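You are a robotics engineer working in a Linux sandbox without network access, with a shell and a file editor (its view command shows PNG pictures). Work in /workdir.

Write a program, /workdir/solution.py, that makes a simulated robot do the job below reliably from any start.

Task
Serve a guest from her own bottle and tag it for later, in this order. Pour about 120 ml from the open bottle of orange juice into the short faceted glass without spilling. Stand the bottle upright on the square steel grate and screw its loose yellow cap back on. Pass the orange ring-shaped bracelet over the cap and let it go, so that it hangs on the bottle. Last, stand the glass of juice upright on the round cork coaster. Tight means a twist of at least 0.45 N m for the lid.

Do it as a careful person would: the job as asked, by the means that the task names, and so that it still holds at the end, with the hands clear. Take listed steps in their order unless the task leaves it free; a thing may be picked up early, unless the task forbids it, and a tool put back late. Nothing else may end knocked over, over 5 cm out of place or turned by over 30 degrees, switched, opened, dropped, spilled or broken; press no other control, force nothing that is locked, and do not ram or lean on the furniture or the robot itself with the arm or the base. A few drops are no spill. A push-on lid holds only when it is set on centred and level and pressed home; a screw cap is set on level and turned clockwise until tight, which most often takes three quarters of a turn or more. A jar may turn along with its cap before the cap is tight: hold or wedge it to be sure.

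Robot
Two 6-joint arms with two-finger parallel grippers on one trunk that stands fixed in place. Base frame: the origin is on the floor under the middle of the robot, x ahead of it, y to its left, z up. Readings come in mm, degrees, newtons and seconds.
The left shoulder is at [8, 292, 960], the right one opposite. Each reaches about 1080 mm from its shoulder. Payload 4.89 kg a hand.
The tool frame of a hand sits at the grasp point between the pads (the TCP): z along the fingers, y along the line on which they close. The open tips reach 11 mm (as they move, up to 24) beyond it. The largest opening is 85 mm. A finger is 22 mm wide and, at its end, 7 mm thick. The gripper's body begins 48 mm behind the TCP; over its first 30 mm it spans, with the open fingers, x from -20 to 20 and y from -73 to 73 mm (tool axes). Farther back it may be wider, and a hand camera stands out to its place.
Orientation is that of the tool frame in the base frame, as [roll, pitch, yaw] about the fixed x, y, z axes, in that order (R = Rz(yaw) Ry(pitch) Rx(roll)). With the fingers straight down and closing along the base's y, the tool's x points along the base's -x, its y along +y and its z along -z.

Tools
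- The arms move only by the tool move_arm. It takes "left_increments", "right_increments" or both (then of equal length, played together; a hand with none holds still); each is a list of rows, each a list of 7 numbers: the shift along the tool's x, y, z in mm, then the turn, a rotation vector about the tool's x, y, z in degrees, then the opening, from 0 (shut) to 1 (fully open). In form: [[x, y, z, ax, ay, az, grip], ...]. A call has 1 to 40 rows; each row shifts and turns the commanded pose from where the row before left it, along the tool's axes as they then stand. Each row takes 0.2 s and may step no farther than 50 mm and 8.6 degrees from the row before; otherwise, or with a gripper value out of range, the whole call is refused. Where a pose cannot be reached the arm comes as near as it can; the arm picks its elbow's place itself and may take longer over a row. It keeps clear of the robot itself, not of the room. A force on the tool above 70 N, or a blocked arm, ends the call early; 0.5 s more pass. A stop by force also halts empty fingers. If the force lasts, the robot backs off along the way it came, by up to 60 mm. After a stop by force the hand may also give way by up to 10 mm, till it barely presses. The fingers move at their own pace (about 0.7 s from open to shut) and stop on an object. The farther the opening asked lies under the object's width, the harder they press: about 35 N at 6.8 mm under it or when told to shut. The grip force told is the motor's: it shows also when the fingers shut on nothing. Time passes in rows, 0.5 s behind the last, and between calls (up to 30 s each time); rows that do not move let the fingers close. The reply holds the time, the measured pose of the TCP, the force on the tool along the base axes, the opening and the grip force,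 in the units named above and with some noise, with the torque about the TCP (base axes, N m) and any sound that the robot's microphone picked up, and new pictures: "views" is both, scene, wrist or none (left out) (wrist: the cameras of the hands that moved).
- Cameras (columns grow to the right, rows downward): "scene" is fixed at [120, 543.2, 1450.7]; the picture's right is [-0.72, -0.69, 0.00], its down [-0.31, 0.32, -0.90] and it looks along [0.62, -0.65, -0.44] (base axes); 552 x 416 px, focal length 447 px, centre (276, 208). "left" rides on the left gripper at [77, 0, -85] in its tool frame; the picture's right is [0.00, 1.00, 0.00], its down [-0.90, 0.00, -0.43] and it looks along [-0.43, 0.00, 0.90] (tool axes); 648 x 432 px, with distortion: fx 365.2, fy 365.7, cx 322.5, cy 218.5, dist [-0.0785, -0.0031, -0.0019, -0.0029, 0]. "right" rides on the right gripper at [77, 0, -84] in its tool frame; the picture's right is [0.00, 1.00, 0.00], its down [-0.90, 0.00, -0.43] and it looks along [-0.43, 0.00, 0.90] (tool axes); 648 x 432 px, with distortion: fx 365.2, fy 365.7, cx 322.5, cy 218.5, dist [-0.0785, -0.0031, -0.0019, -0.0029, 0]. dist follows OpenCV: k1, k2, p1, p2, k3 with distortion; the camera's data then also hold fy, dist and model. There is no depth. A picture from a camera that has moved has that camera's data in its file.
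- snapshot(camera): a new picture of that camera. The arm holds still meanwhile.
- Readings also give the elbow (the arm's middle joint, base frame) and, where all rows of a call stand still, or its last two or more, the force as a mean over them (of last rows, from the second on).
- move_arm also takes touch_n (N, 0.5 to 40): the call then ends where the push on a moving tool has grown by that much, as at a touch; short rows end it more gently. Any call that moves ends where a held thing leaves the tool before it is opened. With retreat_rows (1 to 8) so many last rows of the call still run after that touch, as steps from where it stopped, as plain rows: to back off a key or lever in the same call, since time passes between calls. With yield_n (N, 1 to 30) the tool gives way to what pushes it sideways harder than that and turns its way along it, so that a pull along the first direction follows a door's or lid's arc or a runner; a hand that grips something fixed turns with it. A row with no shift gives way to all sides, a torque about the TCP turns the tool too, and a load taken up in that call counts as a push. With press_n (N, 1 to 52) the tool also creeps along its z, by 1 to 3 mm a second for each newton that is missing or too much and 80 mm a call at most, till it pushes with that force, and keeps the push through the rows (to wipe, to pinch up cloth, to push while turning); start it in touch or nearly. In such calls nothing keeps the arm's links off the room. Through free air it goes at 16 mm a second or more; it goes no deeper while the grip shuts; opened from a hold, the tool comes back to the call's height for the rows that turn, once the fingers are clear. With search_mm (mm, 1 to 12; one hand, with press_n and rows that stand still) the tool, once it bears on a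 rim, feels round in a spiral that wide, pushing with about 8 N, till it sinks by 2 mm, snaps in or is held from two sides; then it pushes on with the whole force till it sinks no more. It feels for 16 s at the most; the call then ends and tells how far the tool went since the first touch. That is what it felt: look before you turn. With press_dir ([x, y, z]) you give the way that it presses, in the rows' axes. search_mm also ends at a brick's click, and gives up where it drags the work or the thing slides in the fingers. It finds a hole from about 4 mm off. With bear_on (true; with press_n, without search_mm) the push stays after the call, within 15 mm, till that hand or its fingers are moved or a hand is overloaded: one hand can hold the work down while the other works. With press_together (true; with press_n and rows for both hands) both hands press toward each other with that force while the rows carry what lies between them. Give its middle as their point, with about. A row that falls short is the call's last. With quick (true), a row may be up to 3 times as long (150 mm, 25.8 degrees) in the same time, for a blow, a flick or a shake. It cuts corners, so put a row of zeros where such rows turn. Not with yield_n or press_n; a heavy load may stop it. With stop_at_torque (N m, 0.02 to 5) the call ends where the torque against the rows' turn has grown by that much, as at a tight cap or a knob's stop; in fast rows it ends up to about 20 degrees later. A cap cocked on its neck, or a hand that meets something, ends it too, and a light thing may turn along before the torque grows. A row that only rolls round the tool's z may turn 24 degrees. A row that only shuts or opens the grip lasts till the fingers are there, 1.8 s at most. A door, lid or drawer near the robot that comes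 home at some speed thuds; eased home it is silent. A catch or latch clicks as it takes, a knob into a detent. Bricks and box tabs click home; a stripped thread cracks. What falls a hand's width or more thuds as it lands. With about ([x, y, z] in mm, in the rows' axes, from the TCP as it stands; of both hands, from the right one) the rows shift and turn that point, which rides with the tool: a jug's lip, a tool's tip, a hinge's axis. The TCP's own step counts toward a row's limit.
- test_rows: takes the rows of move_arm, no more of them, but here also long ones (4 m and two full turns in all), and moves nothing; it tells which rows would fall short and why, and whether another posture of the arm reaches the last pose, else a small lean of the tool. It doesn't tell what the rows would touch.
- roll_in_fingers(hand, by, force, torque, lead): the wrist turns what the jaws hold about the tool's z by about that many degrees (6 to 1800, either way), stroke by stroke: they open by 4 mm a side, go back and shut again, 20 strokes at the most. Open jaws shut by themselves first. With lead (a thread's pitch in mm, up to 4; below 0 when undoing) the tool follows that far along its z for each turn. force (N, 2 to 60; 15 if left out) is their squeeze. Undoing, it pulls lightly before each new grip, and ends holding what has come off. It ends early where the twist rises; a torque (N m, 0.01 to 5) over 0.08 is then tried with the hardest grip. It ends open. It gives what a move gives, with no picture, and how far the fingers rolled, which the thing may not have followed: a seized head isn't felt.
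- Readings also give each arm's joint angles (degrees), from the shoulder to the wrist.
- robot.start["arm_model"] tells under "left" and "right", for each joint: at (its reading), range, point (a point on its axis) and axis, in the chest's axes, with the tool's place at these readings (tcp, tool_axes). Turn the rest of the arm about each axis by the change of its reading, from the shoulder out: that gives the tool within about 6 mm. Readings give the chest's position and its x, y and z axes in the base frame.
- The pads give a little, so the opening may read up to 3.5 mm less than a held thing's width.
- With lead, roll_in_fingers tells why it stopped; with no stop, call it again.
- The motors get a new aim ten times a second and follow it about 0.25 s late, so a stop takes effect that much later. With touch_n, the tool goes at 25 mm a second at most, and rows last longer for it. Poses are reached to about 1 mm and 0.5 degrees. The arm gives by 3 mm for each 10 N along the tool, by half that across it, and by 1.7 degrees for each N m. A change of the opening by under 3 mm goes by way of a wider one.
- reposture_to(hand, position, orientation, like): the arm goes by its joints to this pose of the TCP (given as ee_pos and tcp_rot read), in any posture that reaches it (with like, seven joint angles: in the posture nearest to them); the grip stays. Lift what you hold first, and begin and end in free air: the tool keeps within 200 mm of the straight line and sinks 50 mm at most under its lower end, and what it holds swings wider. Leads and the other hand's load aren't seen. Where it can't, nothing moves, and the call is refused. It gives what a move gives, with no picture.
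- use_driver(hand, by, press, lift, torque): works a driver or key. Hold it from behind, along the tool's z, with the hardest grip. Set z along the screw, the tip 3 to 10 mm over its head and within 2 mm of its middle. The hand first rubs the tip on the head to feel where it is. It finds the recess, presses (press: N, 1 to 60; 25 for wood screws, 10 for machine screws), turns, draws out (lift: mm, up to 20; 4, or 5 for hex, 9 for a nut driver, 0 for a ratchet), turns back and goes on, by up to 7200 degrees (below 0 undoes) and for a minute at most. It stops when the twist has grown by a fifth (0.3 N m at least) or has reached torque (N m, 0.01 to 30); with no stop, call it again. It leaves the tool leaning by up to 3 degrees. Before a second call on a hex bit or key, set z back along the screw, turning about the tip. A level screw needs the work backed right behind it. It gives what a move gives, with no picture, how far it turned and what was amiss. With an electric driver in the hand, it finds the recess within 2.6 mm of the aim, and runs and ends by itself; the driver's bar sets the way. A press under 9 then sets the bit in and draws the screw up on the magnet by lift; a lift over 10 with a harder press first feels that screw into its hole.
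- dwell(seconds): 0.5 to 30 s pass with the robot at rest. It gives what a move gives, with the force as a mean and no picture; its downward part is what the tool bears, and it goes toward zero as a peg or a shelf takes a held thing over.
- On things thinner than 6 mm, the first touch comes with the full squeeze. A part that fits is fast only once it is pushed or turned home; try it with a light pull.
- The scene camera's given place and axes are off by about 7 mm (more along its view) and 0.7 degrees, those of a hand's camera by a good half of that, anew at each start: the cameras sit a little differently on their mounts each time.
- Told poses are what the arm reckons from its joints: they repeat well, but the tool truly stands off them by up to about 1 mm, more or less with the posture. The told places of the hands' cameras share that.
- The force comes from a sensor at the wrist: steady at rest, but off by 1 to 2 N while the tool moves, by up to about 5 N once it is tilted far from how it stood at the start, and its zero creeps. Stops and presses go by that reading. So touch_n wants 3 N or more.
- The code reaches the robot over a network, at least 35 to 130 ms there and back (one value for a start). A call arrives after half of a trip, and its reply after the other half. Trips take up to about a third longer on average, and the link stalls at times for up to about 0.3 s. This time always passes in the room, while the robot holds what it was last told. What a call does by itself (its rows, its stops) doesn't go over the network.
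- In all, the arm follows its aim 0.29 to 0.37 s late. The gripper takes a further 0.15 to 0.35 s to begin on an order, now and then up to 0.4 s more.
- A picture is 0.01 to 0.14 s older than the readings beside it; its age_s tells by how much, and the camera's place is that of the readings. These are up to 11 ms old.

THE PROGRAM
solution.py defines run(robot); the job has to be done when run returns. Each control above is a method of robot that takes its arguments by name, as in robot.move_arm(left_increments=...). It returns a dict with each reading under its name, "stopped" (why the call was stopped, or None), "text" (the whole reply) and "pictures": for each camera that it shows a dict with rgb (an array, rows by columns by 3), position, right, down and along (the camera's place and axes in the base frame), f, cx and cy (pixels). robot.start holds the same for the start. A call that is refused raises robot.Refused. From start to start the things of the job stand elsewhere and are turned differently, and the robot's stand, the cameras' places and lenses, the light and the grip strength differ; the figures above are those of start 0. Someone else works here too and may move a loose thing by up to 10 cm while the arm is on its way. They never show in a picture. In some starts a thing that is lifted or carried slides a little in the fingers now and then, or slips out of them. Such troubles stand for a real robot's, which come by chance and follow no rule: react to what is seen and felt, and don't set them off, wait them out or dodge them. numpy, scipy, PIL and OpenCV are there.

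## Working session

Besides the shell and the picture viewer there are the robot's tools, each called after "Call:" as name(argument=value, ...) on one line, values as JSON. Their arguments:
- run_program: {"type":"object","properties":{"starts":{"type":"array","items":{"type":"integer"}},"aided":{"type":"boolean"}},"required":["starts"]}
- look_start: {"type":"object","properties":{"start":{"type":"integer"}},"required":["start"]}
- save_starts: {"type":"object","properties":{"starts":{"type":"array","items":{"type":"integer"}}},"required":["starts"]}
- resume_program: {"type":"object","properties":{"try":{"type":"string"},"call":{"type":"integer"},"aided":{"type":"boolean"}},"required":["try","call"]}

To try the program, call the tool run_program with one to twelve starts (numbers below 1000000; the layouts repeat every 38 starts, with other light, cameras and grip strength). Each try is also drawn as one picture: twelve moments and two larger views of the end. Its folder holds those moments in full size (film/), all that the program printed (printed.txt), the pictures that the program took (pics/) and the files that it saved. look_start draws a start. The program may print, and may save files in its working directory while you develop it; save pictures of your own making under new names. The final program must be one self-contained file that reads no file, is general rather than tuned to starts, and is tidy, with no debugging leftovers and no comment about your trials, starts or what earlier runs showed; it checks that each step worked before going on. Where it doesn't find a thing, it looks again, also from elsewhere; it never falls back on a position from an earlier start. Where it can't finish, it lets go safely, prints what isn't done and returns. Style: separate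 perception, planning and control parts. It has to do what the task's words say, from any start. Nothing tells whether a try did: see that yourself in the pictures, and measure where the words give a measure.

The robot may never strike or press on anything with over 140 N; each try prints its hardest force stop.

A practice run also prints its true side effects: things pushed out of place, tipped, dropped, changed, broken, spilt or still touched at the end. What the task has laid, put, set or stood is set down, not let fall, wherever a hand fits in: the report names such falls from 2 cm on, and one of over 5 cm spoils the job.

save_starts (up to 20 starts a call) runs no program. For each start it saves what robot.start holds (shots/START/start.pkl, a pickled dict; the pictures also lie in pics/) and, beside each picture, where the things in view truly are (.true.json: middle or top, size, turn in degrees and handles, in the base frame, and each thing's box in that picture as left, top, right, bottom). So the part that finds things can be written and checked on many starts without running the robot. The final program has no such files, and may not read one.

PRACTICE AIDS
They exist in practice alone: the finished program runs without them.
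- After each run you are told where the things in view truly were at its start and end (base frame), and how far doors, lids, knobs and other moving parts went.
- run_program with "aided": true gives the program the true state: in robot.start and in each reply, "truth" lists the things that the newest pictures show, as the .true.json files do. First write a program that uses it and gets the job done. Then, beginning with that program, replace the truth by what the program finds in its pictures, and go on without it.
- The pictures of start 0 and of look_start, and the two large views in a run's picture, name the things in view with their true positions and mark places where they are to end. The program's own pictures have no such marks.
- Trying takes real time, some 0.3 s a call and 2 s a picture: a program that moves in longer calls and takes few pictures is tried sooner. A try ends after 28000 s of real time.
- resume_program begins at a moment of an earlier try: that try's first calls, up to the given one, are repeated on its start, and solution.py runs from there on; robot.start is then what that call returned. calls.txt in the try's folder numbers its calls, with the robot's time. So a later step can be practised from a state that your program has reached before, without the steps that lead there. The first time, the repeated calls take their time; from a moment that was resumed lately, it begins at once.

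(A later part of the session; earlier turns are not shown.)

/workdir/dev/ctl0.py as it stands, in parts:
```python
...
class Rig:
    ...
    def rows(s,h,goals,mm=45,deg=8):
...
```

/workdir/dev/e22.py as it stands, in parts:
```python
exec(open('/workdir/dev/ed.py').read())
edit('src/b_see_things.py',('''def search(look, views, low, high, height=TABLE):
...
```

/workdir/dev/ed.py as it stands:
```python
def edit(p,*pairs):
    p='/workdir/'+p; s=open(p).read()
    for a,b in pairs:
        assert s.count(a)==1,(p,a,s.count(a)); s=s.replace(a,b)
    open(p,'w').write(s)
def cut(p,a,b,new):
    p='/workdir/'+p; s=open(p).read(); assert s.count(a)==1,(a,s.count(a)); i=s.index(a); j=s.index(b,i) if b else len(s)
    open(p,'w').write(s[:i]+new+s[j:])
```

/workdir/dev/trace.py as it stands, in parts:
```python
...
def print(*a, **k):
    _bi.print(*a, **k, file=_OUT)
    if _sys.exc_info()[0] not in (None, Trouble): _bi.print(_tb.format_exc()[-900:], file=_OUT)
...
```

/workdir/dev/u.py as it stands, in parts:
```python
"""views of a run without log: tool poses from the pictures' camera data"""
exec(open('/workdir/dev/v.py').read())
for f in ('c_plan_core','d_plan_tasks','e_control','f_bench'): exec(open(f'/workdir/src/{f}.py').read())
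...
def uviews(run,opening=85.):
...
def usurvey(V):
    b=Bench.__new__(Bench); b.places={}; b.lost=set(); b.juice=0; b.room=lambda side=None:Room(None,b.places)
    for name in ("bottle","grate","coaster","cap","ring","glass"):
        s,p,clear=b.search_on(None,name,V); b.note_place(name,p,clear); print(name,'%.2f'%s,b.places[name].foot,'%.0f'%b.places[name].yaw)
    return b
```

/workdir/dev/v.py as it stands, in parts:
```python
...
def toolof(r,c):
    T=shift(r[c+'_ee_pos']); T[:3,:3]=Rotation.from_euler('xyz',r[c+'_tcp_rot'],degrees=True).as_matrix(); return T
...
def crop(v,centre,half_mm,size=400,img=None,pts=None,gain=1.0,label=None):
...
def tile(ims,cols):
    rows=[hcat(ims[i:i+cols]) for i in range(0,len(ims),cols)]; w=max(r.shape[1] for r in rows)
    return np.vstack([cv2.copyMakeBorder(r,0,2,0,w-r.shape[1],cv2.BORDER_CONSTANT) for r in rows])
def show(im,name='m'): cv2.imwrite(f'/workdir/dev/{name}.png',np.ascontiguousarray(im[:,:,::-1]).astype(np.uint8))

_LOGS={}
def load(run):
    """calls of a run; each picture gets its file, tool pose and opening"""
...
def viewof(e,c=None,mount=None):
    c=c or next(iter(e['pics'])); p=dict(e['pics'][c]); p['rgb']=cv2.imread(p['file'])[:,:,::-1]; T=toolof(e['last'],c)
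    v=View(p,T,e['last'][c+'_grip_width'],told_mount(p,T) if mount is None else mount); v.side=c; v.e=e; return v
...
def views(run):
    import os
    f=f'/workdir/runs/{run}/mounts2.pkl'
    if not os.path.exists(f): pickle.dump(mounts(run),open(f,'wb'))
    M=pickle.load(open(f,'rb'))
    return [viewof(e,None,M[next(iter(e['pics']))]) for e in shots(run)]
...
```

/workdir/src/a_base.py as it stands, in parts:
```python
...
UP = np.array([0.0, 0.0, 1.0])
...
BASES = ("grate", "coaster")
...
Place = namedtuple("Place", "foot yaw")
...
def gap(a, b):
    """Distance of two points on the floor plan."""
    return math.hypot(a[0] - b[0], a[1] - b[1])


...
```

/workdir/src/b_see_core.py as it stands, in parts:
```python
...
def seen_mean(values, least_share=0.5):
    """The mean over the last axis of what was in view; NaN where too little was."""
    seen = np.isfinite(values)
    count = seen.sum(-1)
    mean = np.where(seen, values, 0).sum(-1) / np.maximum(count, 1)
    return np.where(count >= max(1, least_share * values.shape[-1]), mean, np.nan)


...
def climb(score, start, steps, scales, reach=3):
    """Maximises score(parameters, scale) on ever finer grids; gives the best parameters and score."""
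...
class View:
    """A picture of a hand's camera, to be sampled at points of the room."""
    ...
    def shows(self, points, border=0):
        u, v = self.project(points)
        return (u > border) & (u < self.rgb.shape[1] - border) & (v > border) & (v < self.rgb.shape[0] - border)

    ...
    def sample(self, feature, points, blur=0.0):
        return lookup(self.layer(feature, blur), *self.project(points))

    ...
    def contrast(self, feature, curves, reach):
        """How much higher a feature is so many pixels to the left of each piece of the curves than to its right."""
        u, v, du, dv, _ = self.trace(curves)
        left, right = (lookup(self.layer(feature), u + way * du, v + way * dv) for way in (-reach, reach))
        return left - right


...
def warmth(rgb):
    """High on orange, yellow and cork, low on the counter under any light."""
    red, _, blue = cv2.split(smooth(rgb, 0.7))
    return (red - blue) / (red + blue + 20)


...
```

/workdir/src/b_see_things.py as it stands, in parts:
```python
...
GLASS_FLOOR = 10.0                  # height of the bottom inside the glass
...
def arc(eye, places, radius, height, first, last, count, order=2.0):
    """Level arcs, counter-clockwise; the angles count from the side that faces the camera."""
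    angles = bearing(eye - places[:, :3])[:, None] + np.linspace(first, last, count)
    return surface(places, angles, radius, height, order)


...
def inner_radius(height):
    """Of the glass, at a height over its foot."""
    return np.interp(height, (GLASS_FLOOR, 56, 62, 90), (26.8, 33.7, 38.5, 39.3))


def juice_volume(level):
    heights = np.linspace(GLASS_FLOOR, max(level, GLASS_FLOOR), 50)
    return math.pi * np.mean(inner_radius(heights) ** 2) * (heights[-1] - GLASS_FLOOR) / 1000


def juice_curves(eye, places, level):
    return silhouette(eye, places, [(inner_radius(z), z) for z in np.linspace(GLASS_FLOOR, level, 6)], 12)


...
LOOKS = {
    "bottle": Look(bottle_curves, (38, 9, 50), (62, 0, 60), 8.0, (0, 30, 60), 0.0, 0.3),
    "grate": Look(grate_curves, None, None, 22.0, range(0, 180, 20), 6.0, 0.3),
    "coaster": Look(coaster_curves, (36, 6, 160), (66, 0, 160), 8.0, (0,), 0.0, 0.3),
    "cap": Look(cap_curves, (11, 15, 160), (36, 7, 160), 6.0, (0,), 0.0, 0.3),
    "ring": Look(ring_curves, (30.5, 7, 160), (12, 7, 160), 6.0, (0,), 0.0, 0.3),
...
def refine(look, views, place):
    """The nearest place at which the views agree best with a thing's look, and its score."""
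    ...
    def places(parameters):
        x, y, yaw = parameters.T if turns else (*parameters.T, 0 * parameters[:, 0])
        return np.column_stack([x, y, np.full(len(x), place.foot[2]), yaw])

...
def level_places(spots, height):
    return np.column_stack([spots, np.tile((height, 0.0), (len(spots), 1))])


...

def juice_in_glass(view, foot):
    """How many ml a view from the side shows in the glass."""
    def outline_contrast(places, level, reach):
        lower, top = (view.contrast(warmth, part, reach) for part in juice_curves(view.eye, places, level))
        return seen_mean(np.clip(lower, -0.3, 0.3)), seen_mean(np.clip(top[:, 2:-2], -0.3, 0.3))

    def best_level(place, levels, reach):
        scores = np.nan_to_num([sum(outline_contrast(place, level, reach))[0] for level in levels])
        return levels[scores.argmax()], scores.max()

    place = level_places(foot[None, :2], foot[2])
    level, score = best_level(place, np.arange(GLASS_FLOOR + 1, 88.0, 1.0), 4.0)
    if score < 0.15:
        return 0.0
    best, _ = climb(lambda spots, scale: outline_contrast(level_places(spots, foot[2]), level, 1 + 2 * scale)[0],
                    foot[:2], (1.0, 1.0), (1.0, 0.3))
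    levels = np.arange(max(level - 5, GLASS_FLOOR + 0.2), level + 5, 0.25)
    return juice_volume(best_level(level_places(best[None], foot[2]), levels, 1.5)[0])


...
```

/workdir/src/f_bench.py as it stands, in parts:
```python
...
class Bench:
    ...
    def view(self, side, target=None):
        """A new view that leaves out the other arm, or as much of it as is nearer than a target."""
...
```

View /workdir/runs/027_start2007/film.png

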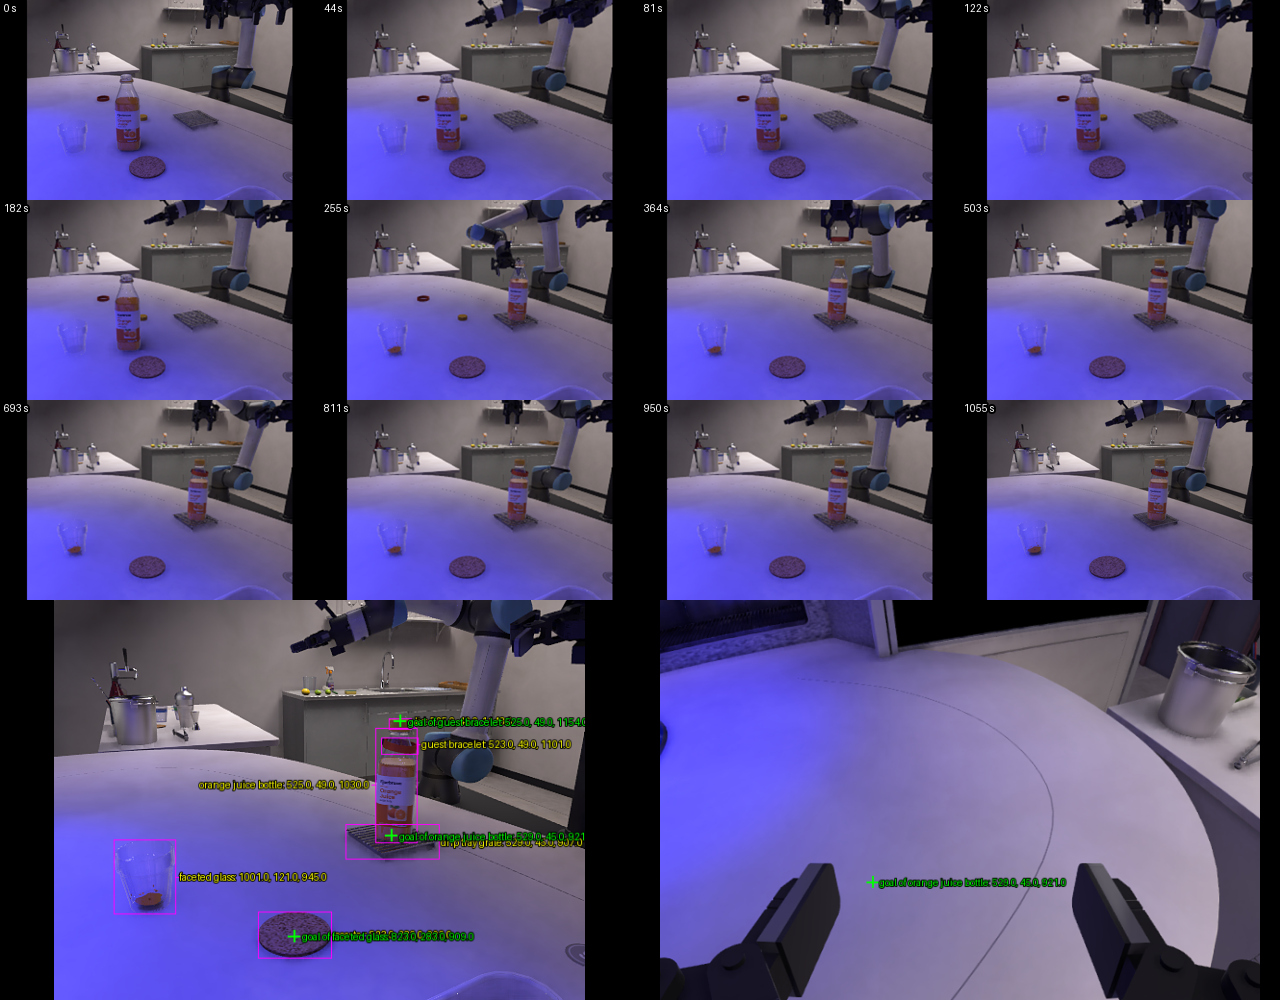

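```bash
cd /workdir; cat > dev/t80.py <<'E'
exec(open('/workdir/dev/v.py').read())
run='027_start2007'
V=views(run)
sel=[v for v in V if 'measure' in v.e['tags']]
print(len(sel),[v.e['n'] for v in sel])
foot=np.array([1001.4,119.4,900])
ims=[]
for v in sel[-5:]:
    ims.append(crop(v,foot+50*UP,75,320,label=f"{v.e['n']} {juice_in_glass(v,foot):.0f}"))
for v in sel[-5:]:
    w=np.repeat(np.clip(128+warmth(v.rgb)*200,0,255)[...,None],3,2)
    ims.append(crop(v,foot+50*UP,75,320,img=w))
show(tile(ims,5))
for v in sel[-4:]:
    place=level_places(foot[None,:2],foot[2])
    print(v.e['n'])
    for level in np.arange(11,88,4.):
        lower,top=(v.contrast(warmth,part,4.0) for part in juice_curves(v.eye,place,level))
        print('  %.0f %.2f %.2f'%(level,seen_mean(np.clip(lower,-.3,.3))[0],seen_mean(np.clip(top[:,2:-2],-.3,.3))[0]),end=';')
    print()
E
python dev/t80.py
```

```text
9 [119, 122, 124, 126, 128, 131, 133, 135, 138]
131
  11 0.01 0.00;  15 0.01 0.01;  19 0.01 0.01;  23 0.01 0.00;  27 0.00 -0.01;  31 0.00 -0.01;  35 0.00 0.00;  39 0.00 0.01;  43 0.00 0.01;  47 0.00 0.01;  51 0.00 -0.00;  55 0.00 0.01;  59 -0.00 -0.00;  63 -0.00 0.01;  67 -0.00 0.01;  71 -0.00 0.01;  75 -0.00 0.03;  79 -0.00 0.03;  83 -0.00 -0.04;  87 -0.00 0.10;
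133
  11 0.00 0.00;  15 0.00 -0.01;  19 0.00 -0.00;  23 0.00 0.01;  27 0.00 -0.01;  31 0.00 -0.01;  35 0.00 0.00;  39 0.00 0.00;  43 -0.00 0.01;  47 -0.00 0.01;  51 -0.00 0.00;  55 -0.00 0.01;  59 -0.00 -0.00;  63 -0.00 0.01;  67 -0.00 0.01;  71 -0.01 0.01;  75 -0.00 0.03;  79 -0.01 0.04;  83 -0.00 -0.03;  87 -0.00 0.10;
135
  11 0.06 0.04;  15 0.05 0.01;  19 0.05 0.00;  23 0.05 0.00;  27 0.05 -0.01;  31 0.04 -0.01;  35 0.04 0.01;  39 0.04 0.01;  43 0.04 0.01;  47 0.04 0.01;  51 0.04 -0.01;  55 0.04 0.01;  59 0.03 -0.00;  63 0.03 0.01;  67 0.04 0.01;  71 0.03 0.01;  75 0.04 0.03;  79 0.03 0.03;  83 0.04 -0.04;  87 0.04 0.10;
138
  11 0.11 0.03;  15 0.10 -0.01;  19 0.11 -0.01;  23 0.11 0.01;  27 0.10 -0.00;  31 0.10 -0.02;  35 0.10 -0.00;  39 0.10 0.00;  43 0.09 0.01;  47 0.09 0.01;  51 0.09 -0.00;  55 0.09 0.01;  59 0.09 -0.01;  63 0.09 0.00;  67 0.09 0.02;  71 0.09 0.01;  75 0.09 0.03;  79 0.09 0.04;  83 0.09 -0.03;  87 0.09 0.10;
```

View /workdir/dev/m.png

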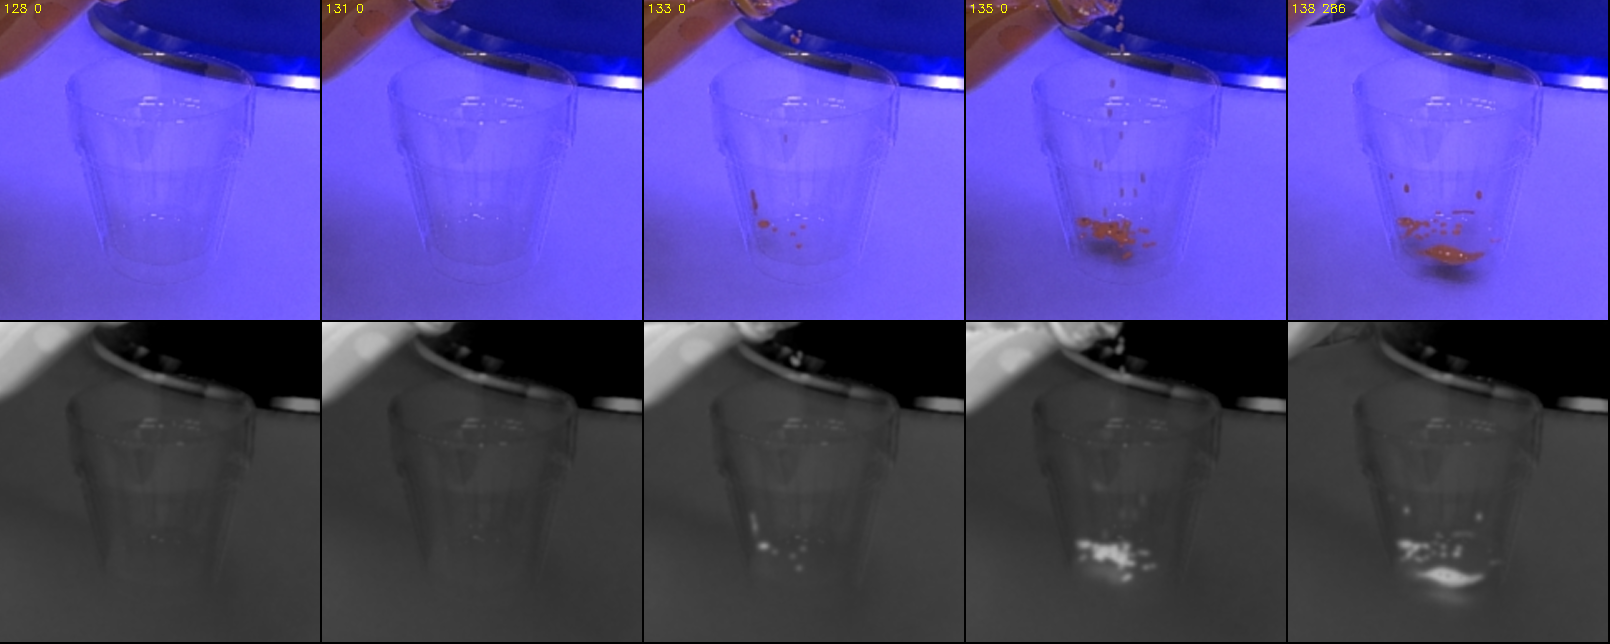

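```bash
cd /workdir; ls runs | awk -F_ '{print $1}' | sort | uniq -c | tr '\n' ' '; cat dev/u.py; ls runs/026_start2000; cat > dev/t81.py <<'E'
exec(open('/workdir/dev/v.py').read())
import os
out=[]
for d in sorted(glob.glob('/workdir/runs/*/log.pkl')):
    run=d.split('/')[-2]
    if int(run[:3])<10: continue
    try:
        L=load(run)
    except Exception as ex:
        print(run,'ERR',ex); continue
    M=[e for e in L if e['call']=='note' and e.get('what')=='mounts']
    if not M: continue
    M=M[-1]['mounts']; foot=None; rows=[]
    for e in L:
        if e['call']=='note':
            if e.get('what')=='spot' and e['name']=='glass': foot=e['place'][0]
        elif e['call']=='snapshot' and 'measure' in e['tags'] and foot is not None:
            c=next(iter(e['pics'])); rows.append((e['n'],c,dict(e['pics'][c]),toolof(e['last'],c),e['last'][c+'_grip_width'],M[c],foot.copy()))
    if rows: out.append((run,rows))
    _LOGS.clear()
pickle.dump(out,open('/workdir/dev/pours.pkl','wb'))
print(len(out),sum(len(r) for _,r in out))
E
python dev/t81.py
```

```text
      1 003       1 004       1 005       1 006       1 007      12 008       3 009       4 010       4 011       4 012       4 013       4 014       8 015       8 016       1 017      12 018      12 023       1 024       1 025      12 026       6 027 """views of a run without log: tool poses from the pictures' camera data"""
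exec(open('/workdir/dev/v.py').read())
for f in ('c_plan_core','d_plan_tasks','e_control','f_bench'): exec(open(f'/workdir/src/{f}.py').read())
def upics(run):
    out=[]
    for f in sorted(glob.glob(f'/workdir/runs/{run}/pics/*.json')):
        if 'scene' in f or 'true' in f: continue
        p=json.load(open(f)); p['file']=f[:-4]+'png'; p['side']=f.split('_')[-1][:-5]; p['n']=int(f.split('/')[-1][:3]); out.append(p)
    return out
def uviews(run,opening=85.):
    P=upics(run); told={}; V=[]
    for p in P:
        cam=told_mount(p,np.eye(4))
        if p['n']==0:
            T=np.diag([-1.,1,-1,1]); T[:3,3]=cam[:3,3]-T[:3,:3]@np.array([77,0,-84.5]); told[p['side']]=np.linalg.inv(T)@cam; continue
        q=dict(p,rgb=cv2.imread(p['file'])[:,:,::-1]); v=View(q,cam@np.linalg.inv(told[p['side']]),opening,told[p['side']]); v.side=p['side']; v.n=p['n']; V.append(v)
    for s in SIDES:
        m=mount_from_pads([v for v in V if v.side==s][:4],told[s])
        for v in V:
            if v.side==s: v.mounted(m)
    return V
def usurvey(V):
    b=Bench.__new__(Bench); b.places={}; b.lost=set(); b.juice=0; b.room=lambda side=None:Room(None,b.places)
    for name in ("bottle","grate","coaster","cap","ring","glass"):
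        s,p,clear=b.search_on(None,name,V); b.note_place(name,p,clear); print(name,'%.2f'%s,b.places[name].foot,'%.0f'%b.places[name].yaw)
    return b
calls.txt
film
film.png
pics
printed.txt
solution.py
55 1695
```

```bash
cd /workdir; cat > dev/t82.py <<'E'
exec(open('/workdir/dev/v.py').read())
P=pickle.load(open('/workdir/dev/pours.pkl','rb'))
Z=np.arange(GLASS_FLOOR+1,88.,1.)
def mk(row):
    n,c,p,T,w,M,foot=row
    return View(dict(p,rgb=cv2.imread(p['file'])[:,:,::-1]),T,w,M),foot
def profile(v,foot):
    place=level_places(foot[None,:2],foot[2])
    arcs=np.vstack([arc(v.eye,place,inner_radius(z),z,-55,55,12) for z in Z])
    return np.nanmedian(v.sample(warmth,arcs),axis=1)
if __name__=='__main__':
    R=[]
    for run,rows in P:
        rr=[]
        for row in rows:
            v,foot=mk(row); rr.append((row[0],juice_in_glass(v,foot),profile(v,foot),math.degrees(math.atan2(v.eye[2]-foot[2]-50,gap(v.eye,foot)))))
        R.append((run,rr))
        e,f=rr[0][2],rr[-1][2]
        print(run,'pitch %.0f'%rr[0][3],'empty max %.2f med %.2f'%(np.nanmax(e),np.nanmedian(e)),'full min %.2f med %.2f'%(np.nanmin(f[2:38]),np.nanmedian(f[2:38])),' '.join('%.0f'%r[1] for r in rr if r[1]>0))
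    pickle.dump(R,open('/workdir/dev/pours2.pkl','wb'))
E
time python dev/t82.py 2>&1 | grep -v Warn | cut -c1-200
```

```text
010_start10 pitch 21 empty max -0.00 med -0.03 full min -0.08 med -0.02 
010_start2 pitch 23 empty max -0.41 med -0.43 full min -0.43 med -0.43 
010_start8 pitch 19 empty max -0.45 med -0.46 full min -0.45 med -0.45 
011_start2 pitch 22 empty max -0.41 med -0.43 full min -0.42 med -0.42 
011_start3 pitch 21 empty max -0.46 med -0.47 full min -0.48 med -0.47 
011_start8 pitch 20 empty max -0.45 med -0.46 full min -0.48 med -0.47 
012_start1 pitch 29 empty max -0.31 med -0.35 full min -0.04 med 0.13 0 13 22 25 31 35 41 49 60 63 70 75 78 86 95 105 109 108 108 108 109 109 116 116 108 109 109 109 109 109 109 109 109 109 116 116 10
012_start20 pitch 30 empty max -0.27 med -0.29 full min 0.25 med 0.29 2 17 27 39 42 51 52 57 57 67 72 82 90 100 102 102 106 108 115 118 118
012_start3 pitch 30 empty max -0.38 med -0.41 full min 0.02 med 0.09 1 18 28 38 41 50 50 52 57 68 75 78 89 95 97 103 100 101 110 110 115 112
012_start8 pitch 30 empty max -0.32 med -0.37 full min 0.13 med 0.15 1 18 32 36 43 51 55 53 55 61 67 74 84 91 93 95 97 103 104 106 114 119 117
015_start38 pitch 28 empty max -0.30 med -0.33 full min 0.15 med 0.25 10 8 12 17 25 33 43 47 49 56 63 68 79 84 91 99 101 104 103 107 108 109 115 117 109 117 115 116 117 120 116
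015_start39 pitch 29 empty max -0.30 med -0.31 full min 0.19 med 0.23 0 21 28 43 48 54 52 52 64 67 71 80 91 103 109 111 121 118
015_start43 pitch 28 empty max -0.31 med -0.32 full min 0.08 med 0.17 5 12 16 18 27 34 42 48 50 57 61 68 74 84 95 103 107 109 115 117 116
015_start45 pitch 29 empty max -0.26 med -0.28 full min 0.09 med 0.20 0 0 19 30 39 44 48 54 54 57 62 72 84 89 94 96 101 101 104 105 110 111 119 115
015_start51 pitch 30 empty max -0.33 med -0.37 full min 0.16 med 0.21 0 16 28 39 46 48 49 57 58 67 72 84 93 98 102 102 111 115 121 115
015_start52 pitch 29 empty max -0.30 med -0.33 full min 0.12 med 0.26 0 22 33 40 50 56 61 61 66 77 85 94 96 105 109 109 111 110 113 118 120 115
015_start57 pitch 29 empty max -0.31 med -0.33 full min 0.13 med 0.24 26 0 6 23 30 35 41 42 50 58 65 73 80 81 94 99 101 105 107 108 110 116 119 112
015_start72 pitch 29 empty max -0.31 med -0.32 full min 0.02 med 0.17 11 22 30 30 35 40 46 55 62 69 75 80 85 88 89 91 97 103 104 107 107 113 114 116 122 115
016_start44 pitch 29 empty max -0.32 med -0.36 full min 0.12 med 0.22 2 20 31 39 44 51 55 61 66 76 87 95 105 107 108 110 114 118 118
016_start47 pitch 29 empty max -0.22 med -0.25 full min 0.07 med 0.26 3 19 27 33 39 39 49 51 53 57 65 71 80 86 94 98 100 106 110 112 112 114 117 120 114
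016_start49 pitch 28 empty max -0.38 med -0.40 full min 0.09 med 0.13 0 18 32 39 48 48 54 59 64 76 84 92 95 96 101 105 104 108 115 116 115
016_start54 pitch 30 empty max -0.28 med -0.30 full min 0.04 med 0.27 0 20 30 43 47 53 55 61 61 70 77 89 99 101 106 112 119 112
016_start55 pitch 30 empty max -0.25 med -0.27 full min 0.23 med 0.30 3 13 24 32 37 41 41 44 52 62 72 75 77 79 87 96 100 104 112 109 112 112 119 122 120
016_start56 pitch 29 empty max -0.26 med -0.29 full min 0.12 med 0.30 13 19 31 31 34 39 44 50 58 64 76 84 92 94 97 98 101 105 112 111 118 118 117
016_start59 pitch 29 empty max -0.20 med -0.22 full min 0.15 med 0.25 0 19 30 37 46 46 50 56 65 71 80 78 85 89 95 97 94 104 108 113 113 116 119 113
016_start77 pitch 29 empty max -0.35 med -0.37 full min -0.06 med 0.16 13 20 30 37 43 45 48 50 61 65 80 87 93 101 100 102 104 109 110 113 119 115
018_start61 pitch 28 empty max -0.23 med -0.27 full min 0.10 med 0.23 0 10 23 34 33 41 44 44 52 61 74 80 88 91 89 98 98 104 106 114 115 118 110
018_start62 pitch 28 empty max -0.31 med -0.33 full min 0.09 med 0.14 0 11 21 32 39 40 44 42 46 51 57 67 75 81 84 90 96 95 96 96 99 107 104 109 110 111 121 113
018_start63 pitch 28 empty max -0.33 med -0.34 full min 0.04 med 0.15 12 20 29 36 41 43 51 60 69 78 82 86 89 89 93 97 100 104 108 115 121 112
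018_start64 pitch 29 empty max -0.28 med -0.30 full min 0.09 med 0.14 10 21 33 39 43 48 48 54 62 69 77 85 91 97 99 100 103 107 113 115 116 123 119
018_start66 pitch 29 empty max -0.30 med -0.33 full min 0.20 med 0.23 1 4 21 28 33 33 33 41 44 56 67 74 68 77 84 91 97 105 109 111 115 115 124 120
018_start67 pitch 25 empty max -0.40 med -0.41 full min 0.07 med 0.12 0 3 21 33 39 50 52 57 61 67 73 79 90 100 107 113 116 114
018_start70 pitch 29 empty max -0.34 med -0.36 full min -0.03 med 0.21 14 21 28 30 37 41 45 54 64 70 74 83 83 91 96 101 104 101 110 112 115 120 113
018_start73 pitch 30 empty max -0.35 med -0.38 full min -0.00 med 0.11 0 19 26 41 42 48 50 60 67 74 82 91 94 95 96 106 108 109 109 117 119 113
018_start74 pitch 28 empty max -0.27 med -0.28 full min 0.08 med 0.13 2 18 32 41 46 52 55 58 65 77 81 91 96 107 101 105 105 106 109 117 120 117
018_start75 pitch 29 empty max -0.27 med -0.29 full min 0.21 med 0.30 27 8 6 15 24 28 32 41 47 55 60 61 68 77 84 96 104 104 108 109 112 120 118
018_start85 pitch 28 empty max -0.28 med -0.29 full min -0.00 med 0.22 2 24 34 40 43 48 52 53 68 74 80 89 91 100 104 106 106 117 122 116
023_start1000 pitch 28 empty max -0.30 med -0.35 full min 0.21 med 0.23 0 16 28 35 41 46 49 52 61 68 80 79 87 88 93 93 93 99 100 103 105 109 114 115 115 117 119 120 121 131 129
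023_start1003 pitch 29 empty max -0.32 med -0.33 full min 0.11 med 0.16 10 22 26 30 39 43 50 57 67 74 80 83 94 95 101 103 101 112 115 117 118 124 119
023_start1008 pitch 29 empty max -0.27 med -0.30 full min 0.17 med 0.28 0 8 22 24 33 32 33 41 48 55 63 71 71 77 80 91 100 107 113 114 115 117 123 119
023_start1010 pitch 30 empty max -0.26 med -0.29 full min 0.12 med 0.17 0 19 30 43 48 52 53 57 65 72 73 86 92 99 98 100 106 113 115 118 121 122 115
023_start1015 pitch 29 empty max -0.26 med -0.28 full min 0.23 med 0.26 4 20 26 37 39 41 42 48 53 68 72 81 85 87 91 95 100 104 108 109 109 111 115 120 124 124
023_start1018 pitch 29 empty max -0.26 med -0.28 full min 0.09 med 0.18 4 21 27 33 37 37 44 57 60 67 73 74 82 92 104 107 112 113 114 119 122 120
023_start1028 pitch 29 empty max -0.25 med -0.28 full min 0.11 med 0.16 0 20 28 42 48 50 52 55 62 68 78 87 92 98 101 100 110 116 117 120 121 129 123
023_start1029 pitch 29 empty max -0.39 med -0.42 full min 0.01 med 0.07 0 14 18 33 30 32 37 37 39 53 57 71 74 80 83 85 86 97 106 114 118 115
023_start1030 pitch 29 empty max -0.25 med -0.29 full min 0.20 med 0.22 4 14 24 35 39 40 41 49 54 65 71 76 78 82 91 98 102 106 110 112 115 116 118 120 128 124
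023_start1034 pitch 29 empty max -0.34 med -0.37 full min 0.13 med 0.15 8 21 26 33 32 38 38 51 52 62 68 85 91 97 100 104 101 109 113 115 116 120 125 119
023_start1036 pitch 29 empty max -0.09 med -0.12 full min 0.37 med 0.38 0 19 28 35 43 52 49 53 56 65 71 81 91 98 104 104 109 112 113 114 117 119 126 126
023_start62 pitch 29 empty max -0.31 med -0.33 full min 0.10 med 0.12 0 10 21 27 34 38 41 47 46 60 65 75 82 85 87 90 94 95 99 102 107 110 111 116 116 121 120 123 124
027_start1019 pitch 29 empty max -0.37 med -0.41 full min 0.17 med 0.20 0 18 32 37 46 49 51 56 62 74 83 88 93 95 99 101 101 104 107 110 115 121 122 121
027_start1021 pitch 30 empty max -0.27 med -0.30 full min 0.18 med 0.21 0 15 21 25 35 39 42 47 56 57 65 76 84 92 95 101 102 105 104 113 118 117 119 123 116
027_start1069 pitch 30 empty max -0.32 med -0.34 full min 0.08 med 0.11 0 24 30 35 41 43 47 55 68 73 78 84 86 93 102 104 107 113 114 121 121 119
027_start1107 pitch 30 empty max -0.30 med -0.32 full min 0.05 med 0.14 12 19 27 28 34 41 50 54 59 65 74 78 86 91 95 95 100 105 109 115 119 120 111
027_start2007 pitch 29 empty max -0.34 med -0.37 full min -0.36 med -0.31 286
027_start2009 pitch 28 empty max -0.25 med -0.32 full min 0.15 med 0.18 10 18 24 28 33 34 38 47 52 64 68 70 71 74 79 86 94 104 113 119 119
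real	2m27.086s
user	1m39.976s
sys	0m6.068s
```

```bash
cd /workdir; cat > dev/t83.py <<'E'
exec(open('/workdir/dev/t82.py').read().split("if __name__")[0])
warnings.simplefilter('ignore')
def new(view, foot):
    def outline_contrast(feature, places, level, reach):
        lower, top = (view.contrast(feature, part, reach) for part in juice_curves(view.eye, places, level))
        return seen_mean(np.clip(lower, -0.3, 0.3)), seen_mean(np.clip(top[:, 2:-2], -0.3, 0.3))
    def best_level(feature, place, levels, reach):
        scores = np.nan_to_num([sum(outline_contrast(feature, place, level, reach))[0] for level in levels])
        return levels[scores.argmax()], scores.max()
    place, levels = level_places(foot[None, :2], foot[2]), np.arange(GLASS_FLOOR + 1, 88.0, 1.0)
    counter = np.nanquantile(view.sample(warmth, arc(view.eye, place, 55, 0, -110, 110, 23)), 0.3)
    wall = view.sample(warmth, np.vstack([arc(view.eye, place, inner_radius(z), z, -55, 55, 12) for z in levels]))
    wet = 1 - np.cumsum(np.mean(wall < counter + 0.2, axis=1)) / np.arange(1, len(levels) + 1)
    info=(counter,wet)
    levels = levels[wet > 0.6]
    if not len(levels): return 0.0,info,0,0
    def juicy(rgb): return np.maximum(warmth(rgb), counter + 0.12)
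    level, score = best_level(juicy, place, levels, 4.0)
    if score < 0.15:
        return 0.0,info,score,0
    best, _ = climb(lambda spots, scale: outline_contrast(warmth, level_places(spots, foot[2]), level, 1 + 2 * scale)[0],
                    foot[:2], (1.0, 1.0), (1.0, 0.3))
    levels = np.arange(max(level - 5, GLASS_FLOOR + 0.2), level + 5, 0.25)
    return juice_volume(best_level(warmth, level_places(best[None], foot[2]), levels, 1.5)[0]),info,score,wet[int(level-11)]
R=dict(pickle.load(open('/workdir/dev/pours2.pkl','rb')))
for run,rows in P:
    if int(run[:3])<12: continue
    out=[];mn=[9,9]
    for row,old in zip(rows,R[run]):
        v,foot=mk(row); ml,info,score,w=new(v,foot)
        if abs(ml-old[1])>2: out.append('#%d %.0f>%.0f'%(row[0],old[1],ml))
        if old[1]>28 and old[1]<200: mn=[min(mn[0],score),min(mn[1],w)]
    print(run,'counter %.2f'%info[0],'min score %.2f wet %.2f'%tuple(mn),' '.join(out))
E
time python dev/t83.py 2>&1 | cut -c1-200
```

```text
012_start1 counter -0.36 min score 0.44 wet 0.99 
012_start20 counter -0.29 min score 0.54 wet 1.00 
012_start3 counter -0.41 min score 0.51 wet 1.00 
012_start8 counter -0.38 min score 0.52 wet 1.00 
015_start38 counter -0.34 min score 0.53 wet 1.00 #62 10>0 #64 8>0
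015_start39 counter -0.30 min score 0.41 wet 0.98 
015_start43 counter -0.36 min score 0.51 wet 1.00 #61 5>0
015_start45 counter -0.31 min score 0.51 wet 1.00 
015_start51 counter -0.37 min score 0.53 wet 0.97 
015_start52 counter -0.34 min score 0.40 wet 0.93 
015_start57 counter -0.33 min score 0.53 wet 0.99 #61 26>0
015_start72 counter -0.35 min score 0.44 wet 0.98 
016_start44 counter -0.35 min score 0.51 wet 0.96 
016_start47 counter -0.22 min score 0.41 wet 0.91 #73 49>47
016_start49 counter -0.40 min score 0.52 wet 0.92 
016_start54 counter -0.30 min score 0.45 wet 1.00 
016_start55 counter -0.27 min score 0.48 wet 0.93 #70 3>0
016_start56 counter -0.29 min score 0.46 wet 1.00 #62 19>22 #66 31>28 #71 39>36 #73 44>46 #77 58>55 #93 98>101 #102 111>115
016_start59 counter -0.26 min score 0.48 wet 1.00 
016_start77 counter -0.35 min score 0.27 wet 0.83 #128 115>2
018_start61 counter -0.31 min score 0.29 wet 0.83 #66 33>36 #104 118>115
018_start62 counter -0.37 min score 0.47 wet 0.91 
018_start63 counter -0.37 min score 0.48 wet 1.00 
018_start64 counter -0.37 min score 0.47 wet 1.00 
018_start66 counter -0.34 min score 0.49 wet 0.92 
018_start67 counter -0.42 min score 0.48 wet 0.91 
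018_start70 counter -0.33 min score 0.35 wet 0.83 #112 113>4
018_start73 counter -0.38 min score 0.46 wet 1.00 
018_start74 counter -0.34 min score 0.46 wet 1.00 #67 46>41
018_start75 counter -0.30 min score 0.49 wet 0.92 #56 27>0
018_start85 counter -0.25 min score 0.38 wet 0.94 
023_start1000 counter -0.35 min score 0.42 wet 0.92 
023_start1003 counter -0.37 min score 0.50 wet 0.95 
023_start1008 counter -0.29 min score 0.51 wet 1.00 
023_start1010 counter -0.33 min score 0.50 wet 0.92 
023_start1015 counter -0.30 min score 0.48 wet 0.93 
023_start1018 counter -0.34 min score 0.45 wet 0.91 
023_start1028 counter -0.34 min score 0.47 wet 1.00 
023_start1029 counter -0.43 min score 0.50 wet 1.00 
023_start1030 counter -0.30 min score 0.52 wet 1.00 
023_start1034 counter -0.37 min score 0.52 wet 0.96 
023_start1036 counter -0.08 min score 0.39 wet 0.96 
023_start62 counter -0.37 min score 0.47 wet 0.91 
027_start1019 counter -0.40 min score 0.37 wet 0.83 
027_start1021 counter -0.35 min score 0.54 wet 1.00 
027_start1069 counter -0.40 min score 0.50 wet 1.00 
027_start1107 counter -0.37 min score 0.50 wet 1.00 
027_start2007 counter -0.34 min score 9.00 wet 9.00 #138 286>0
027_start2009 counter -0.34 min score 0.51 wet 0.99 #111 10>0
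real	1m25.872s
user	1m16.565s
sys	0m4.242s
```

```bash
cd /workdir; cat > dev/t84.py <<'E'
exec(open('/workdir/dev/t83.py').read().split("R=dict")[0])
D=dict(P); ims=[];ws=[]
for run,n in (('016_start77',128),('018_start70',112),('018_start61',104),('027_start1019',None),('027_start1107',None)):
    row=[r for r in D[run] if r[0]==n][0] if n else D[run][-1]
    v,foot=mk(row)
    ims.append(crop(v,foot+50*UP,75,320,label=f"{run} {juice_in_glass(v,foot):.0f}"))
    ws.append(crop(v,foot+50*UP,75,320,img=np.repeat(np.clip(128+warmth(v.rgb)*200,0,255)[...,None],3,2)))
    place=level_places(foot[None,:2],foot[2]); print(run)
    for level in (11,13,15,20,30,40,44,46,48,50,52,56):
        lower,top=(v.contrast(warmth,part,4.0) for part in juice_curves(v.eye,place,level))
        print('  %.0f %.2f %.2f'%(level,seen_mean(np.clip(lower,-.3,.3))[0],seen_mean(np.clip(top[:,2:-2],-.3,.3))[0]),end=';')
    print()
show(tile(ims+ws,5))
E
python dev/t84.py
```

```text
016_start77
  11 0.18 0.18;  13 0.17 0.14;  15 0.17 0.10;  20 0.17 0.08;  30 0.17 -0.00;  40 0.17 0.00;  44 0.17 0.03;  46 0.17 0.12;  48 0.16 0.23;  50 0.16 0.26;  52 0.16 0.23;  56 0.17 0.06;
018_start70
  11 0.26 0.18;  13 0.26 0.17;  15 0.26 0.14;  20 0.26 0.09;  30 0.26 0.00;  40 0.25 -0.00;  44 0.25 0.02;  46 0.25 0.16;  48 0.25 0.27;  50 0.25 0.30;  52 0.25 0.25;  56 0.25 0.02;
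018_start61
  11 0.11 0.06;  13 0.11 0.04;  15 0.11 0.05;  20 0.11 0.01;  30 0.11 0.00;  40 0.11 -0.05;  44 0.11 0.23;  46 0.11 0.30;  48 0.11 0.30;  50 0.11 0.23;  52 0.10 0.09;  56 0.11 0.01;
027_start1019
  11 0.21 0.05;  13 0.21 0.05;  15 0.21 0.03;  20 0.21 0.07;  30 0.21 -0.01;  40 0.21 -0.01;  44 0.21 0.05;  46 0.21 0.19;  48 0.21 0.28;  50 0.21 0.30;  52 0.21 0.29;  56 0.21 0.10;
027_start1107
  11 0.27 0.05;  13 0.26 0.04;  15 0.26 0.04;  20 0.26 0.03;  30 0.26 -0.01;  40 0.27 0.00;  44 0.27 0.06;  46 0.27 0.27;  48 0.27 0.30;  50 0.27 0.30;  52 0.26 0.28;  56 0.27 0.01;
```

View /workdir/dev/m.png

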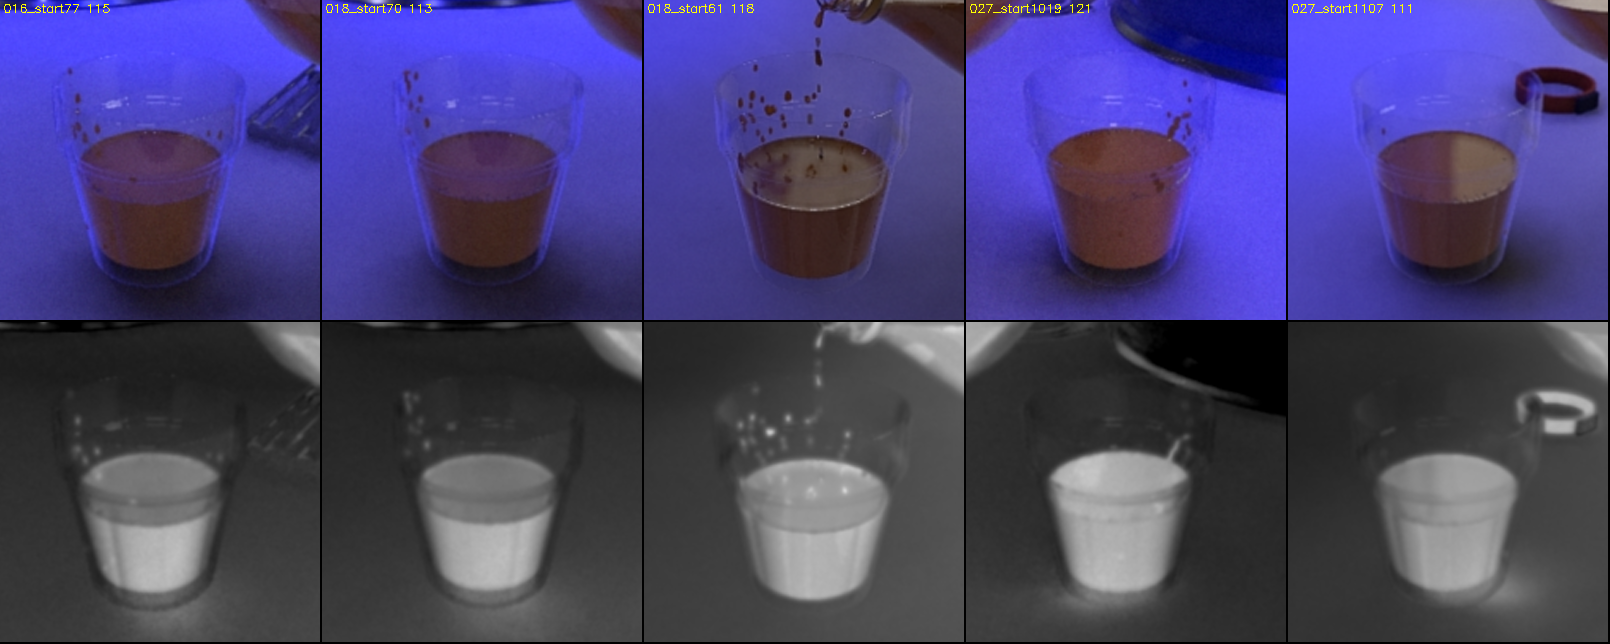

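```bash
cd /workdir; cp -r src dev/src_bak_d; cat > dev/e23.py <<'E'
exec(open('/workdir/dev/ed.py').read())
edit('/workdir/src/b_see_things.py',
('''def juice_in_glass(view, foot):
    """How many ml a view from the side shows in the glass."""
''','''def wet_excess(view, place, levels, facing):
    """By how many mm more of the glass's wall up to each level looks like juice than like the counter."""
    counter = np.nanquantile(view.sample(warmth, arc(view.eye, place, 55, 0, -110, 110, 23)), 0.3)
    wall = np.vstack([arc(view.eye, place, inner_radius(z), z, facing - 55, facing + 55, 12) for z in levels])
    return np.cumsum(1 - 2 * np.mean(view.sample(warmth, wall) < counter + 0.18, axis=1))


def juice_in_glass(view, foot):
    """How many ml a view from the side shows in the glass, by the juice's colour and then by its outline."""
'''),
('''    def best_level(place, levels, reach):
        scores = np.nan_to_num([sum(outline_contrast(place, level, reach))[0] for level in levels])
        return levels[scores.argmax()], scores.max()

    place = level_places(foot[None, :2], foot[2])
    level, score = best_level(place, np.arange(GLASS_FLOOR + 1, 88.0, 1.0), 4.0)
    if score < 0.15:
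        return 0.0
''','''    def outline_scores(place, levels, reach):
        return np.nan_to_num([sum(outline_contrast(place, level, reach))[0] for level in levels])

    place, levels = level_places(foot[None, :2], foot[2]), np.arange(GLASS_FLOOR + 1, 88.0, 1.0)
    near, far = (wet_excess(view, place, levels, facing) for facing in (0, 180))
    scores = np.where(near > 0, outline_scores(place, levels, 4.0) + 0.005 * far, 0.0)
    if scores.max() < 0.15:
        return 0.0
    level = levels[scores.argmax()]
'''),
('''    return juice_volume(best_level(level_places(best[None], foot[2]), levels, 1.5)[0])''',
 '''    return juice_volume(levels[outline_scores(level_places(best[None], foot[2]), levels, 1.5).argmax()])'''))
E
python dev/e23.py; cat > dev/t85.py <<'E'
exec(open('/workdir/dev/t82.py').read().split("if __name__")[0])
warnings.simplefilter('ignore')
R=dict(pickle.load(open('/workdir/dev/pours2.pkl','rb')))
for run,rows in P:
    if int(run[:3])<12: continue
    out=[]
    for row,old in zip(rows,R[run]):
        v,foot=mk(row); ml=juice_in_glass(v,foot)
        if abs(ml-old[1])>2: out.append('#%d %.0f>%.0f'%(row[0],old[1],ml))
    if out: print(run,' '.join(out))
E
time python dev/t85.py 2>&1 | cut -c1-200
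```

```text
Traceback (most recent call last):
  File "/workdir/dev/e23.py", line 2, in <module>
    edit('/workdir/src/b_see_things.py',
    ~~~~^^^^^^^^^^^^^^^^^^^^^^^^^^^^^^^^
  File "<string>", line 2, in edit
FileNotFoundError: [Errno 2] No such file or directory: '/workdir//workdir/src/b_see_things.py'

real	1m21.596s
user	1m18.702s
sys	0m0.662s
```

```bash
cd /workdir; sed -i "s#edit('/workdir/src#edit('src#" dev/e23.py; python dev/e23.py && python dev/t85.py 2>&1 | cut -c1-200
```

```text
012_start8 #104 117>112
015_start38 #62 10>0 #64 8>0
015_start43 #61 5>0
015_start57 #61 26>0
016_start44 #68 44>47
016_start55 #70 3>0
016_start56 #62 19>22 #73 44>46 #75 50>52 #80 64>67 #93 98>101 #102 111>115
018_start61 #66 33>36
018_start75 #56 27>0
027_start2007 #138 286>0
```

```bash
cd /workdir; grep -n -B6 -A12 Setback runs/027_start1069/trace.txt | cut -c1-170; echo; grep -A20 serve_glass runs/027_start1069/trace.txt | cut -c1-170; echo; grep -E "coaster|glass" runs/027_start2009/trace.txt | cut -c1-170
```

```text
55- 239 #168 cap seen, score 0.68 err [1.3 0.7] yaw -3 [653.0, -40.0, 1143.0, 0]
56- 239 #168 ===== hang_bracelet juice 119
57- 256 #173 spot r ring off 2.5 err [ 2.1 -0.6] 
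58- 259 #175 spot r ring off 0.8 err [ 2.8 -1. ] 
59- 264 #178 seized ring right dip 48 width 64.0 force 29.8
60- 266 #180 hold ring true-believed [-1.   0.6 -0.1] tilt 0/0  
61:Setback: the right arm was stopped in row 9 (right hand): the held thing left the tool; the commanded pose is now the measured one.
62- 284 #188 found ring [1045.7 -244.4  900. ] err [-0.3 -1.4]
63- 284 #188 ===== hang_bracelet juice 119
64- 295 #191 spot r ring off 3.1 err [ 2.6 -0.3] 
65- 298 #194 spot r ring off 0.6 err [ 3.1 -0.6] 
66- 303 #197 seized ring right dip 48 width 63.7 force 30.0
67- 305 #199 hold ring true-believed [-1.2  0.3  0.7] tilt 0/0  
68- 313 #201 hold ring true-believed [-2.  -1.3  0.5] tilt 0/0  
69- 313 #201 cap seen, score 0.65 err [ 0.5 -0.1] yaw -3 [653.0, -40.0, 1143.0, 0]
70- 321 #204 release ring at [ 0.2 -0.   0.6]
71-on bottle? ring True score 0.13 off 30.8
72- 325 #207 ===== serve_glass juice 119
73- 338 #211 spot r glass off 0.9 err [-0.8 -1. ] 

 325 #207 ===== serve_glass juice 119
 338 #211 spot r glass off 0.9 err [-0.8 -1. ] 
 341 #213 spot r glass off 0.3 err [-0.8 -0.7] 
 347 #215 seized glass right dip 16 width 73.9 force 29.1
 349 #217 hold glass true-believed [0.6 0.7 0.6] tilt 0/0  
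 353 #219 spot l coaster off 1.1 err [-1.1 -0.8] 
 364 #222 hold glass true-believed [2.9 0.8 4.5] tilt 1/0  SLID?
same? coaster True seen 0.33 corr 0.95 
same? coaster True seen 0.12 corr 0.91 
 377 #228 spot r glass off 2.3 err [-3.  -0.6] 
 377 #228 ===== leave juice 119
calls 235 pics 92 wall 1466 cpu 20 sim 388.0

  36 #23 found coaster [1063.9  241.4  900. ] err [-5.1 -1.6]
 137 #75 found glass [937.4 188.5 900. ] err [ 1.4 -3.5]
 158 #87 spot l glass off 2.6 err [ 3.3 -1.7] 
 163 #91 spot l glass off 1.6 err [ 2.3 -0.4] 
The glass holds about 119 ml.
 367 #238 ===== serve_glass juice 119
 380 #243 spot l glass off 2.3 err [1.1 1.5] 
 383 #245 spot l glass off 0.5 err [0.6 1.7] 
 388 #247 seized glass left dip 12 width 74.4 force 32.0
 390 #249 hold glass true-believed [-0.1 -1.1 -0.4] tilt 0/0  
 396 #252 spot r coaster off 3.5 err [-5.1 -1.6] 
 399 #254 hold glass true-believed [-0.3 -1.4 -0.4] tilt 0/0  
same? coaster True seen 0.52 corr 0.74 
same? coaster True seen 0.11 corr 0.94 
 410 #260 spot l glass off 0.6 err [0.3 2.2] 
```

```bash
cd /workdir; cat > dev/t86.py <<'E'
exec(open('/workdir/dev/v.py').read())
warnings.simplefilter('ignore')
rows=[]
for d in sorted(glob.glob('/workdir/runs/*/log.pkl')):
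    run=d.split('/')[-2]
    if int(run[:3])<15: continue
    L=load(run)
    M=[e for e in L if e['call']=='note' and e.get('what')=='mounts']
    if not M: continue
    M=M[-1]['mounts']; last=None
    for e in L:
        if e['call']=='snapshot': last=e
        if e['call']=='note' and e.get('what')=='spot' and e['name'] in BASES and e['off']<15 and e['name'] in last['truth']:
            n=e['name']; c=next(iter(last['pics'])); v=viewof(last,c,M[c]); known=Place(*e['place'])
            p,s=refine(LOOKS[n],[v],known); t=np.array(last['truth'][n]['centre'][:2])
            rows.append((n,run,gap(known.foot,t),gap(p.foot,t),gap((p.foot+known.foot)/2,t),s,np.linalg.norm(v.eye-known.foot)))
    _LOGS.clear()
for n in BASES:
    A=np.array([r[2:] for r in rows if r[0]==n]); print(n,len(A)); print(' mean',A.mean(0)); print(' q90',np.quantile(A,.9,axis=0)); print(' max',A.max(0))
E
python dev/t86.py; cat > dev/t87.py <<'E'
exec(open('/workdir/dev/u.py').read())
warnings.simplefilter('ignore')
V=uviews('026_start2009'); print([(v.n,v.side[0]) for v in V][-14:])
b=usurvey(V[:8])
for v in V[-8:]:
    if v.shows(np.array([1069,243,903.]),30):
        p,s=refine(LOOKS['coaster'],[v],b.places['coaster']); print(v.n,v.side,p.foot,s)
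E
python dev/t87.py; cat runs/026_start2009/printed.txt
```

```text
grate 46
 mean [  3.292   4.331   2.535   0.468 339.528]
 q90 [  5.347   6.205   3.815   0.513 340.424]
 max [  6.794   7.965   5.457   0.531 516.823]
coaster 37
 mean [  1.971   2.267   1.61    0.733 373.101]
 q90 [  3.743   4.478   3.123   0.757 512.766]
 max [  5.374   7.031   4.771   0.769 517.474]
[(221, 'r'), (223, 'r'), (227, 'r'), (229, 'r'), (231, 'r'), (238, 'r'), (244, 'l'), (246, 'l'), (250, 'l'), (254, 'r'), (256, 'l'), (257, 'r'), (259, 'r'), (262, 'l')]
bottle 0.44 [829.54  28.9  900.  ] 18
grate 0.37 [612.39 -28.8  900.  ] 51
coaster 0.42 [1066.46  242.1   900.  ] 0
cap 0.46 [811.3  -99.89 900.  ] 0
ring 0.39 [ 808.03 -364.92  900.  ] 135
glass 0.16 [934.71 188.25 900.  ] 0
244 left [1070.94  243.64  900.  ] 0.5668209791183472
246 left [1070.17  244.34  900.  ] 0.4831717312335968
250 left [1072.97  246.3   900.  ] 0.3216855823993683
254 right [1065.9   239.16  900.  ] 0.7338829040527344
256 left [1071.5   244.13  900.  ] 0.25683578848838806
257 right [1064.36  236.78  900.  ] 0.4369935989379883
259 right [1062.89  240.98  900.  ] 0.3910554349422455
262 left [1073.39  243.71  900.  ] 0.44972556829452515
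The glass holds about 118 ml.
Setback: the right arm was stopped in row 23 (right hand): the held thing left the tool; the commanded pose is now the measured one.
The cap is tightened with 0.64 N m.
```

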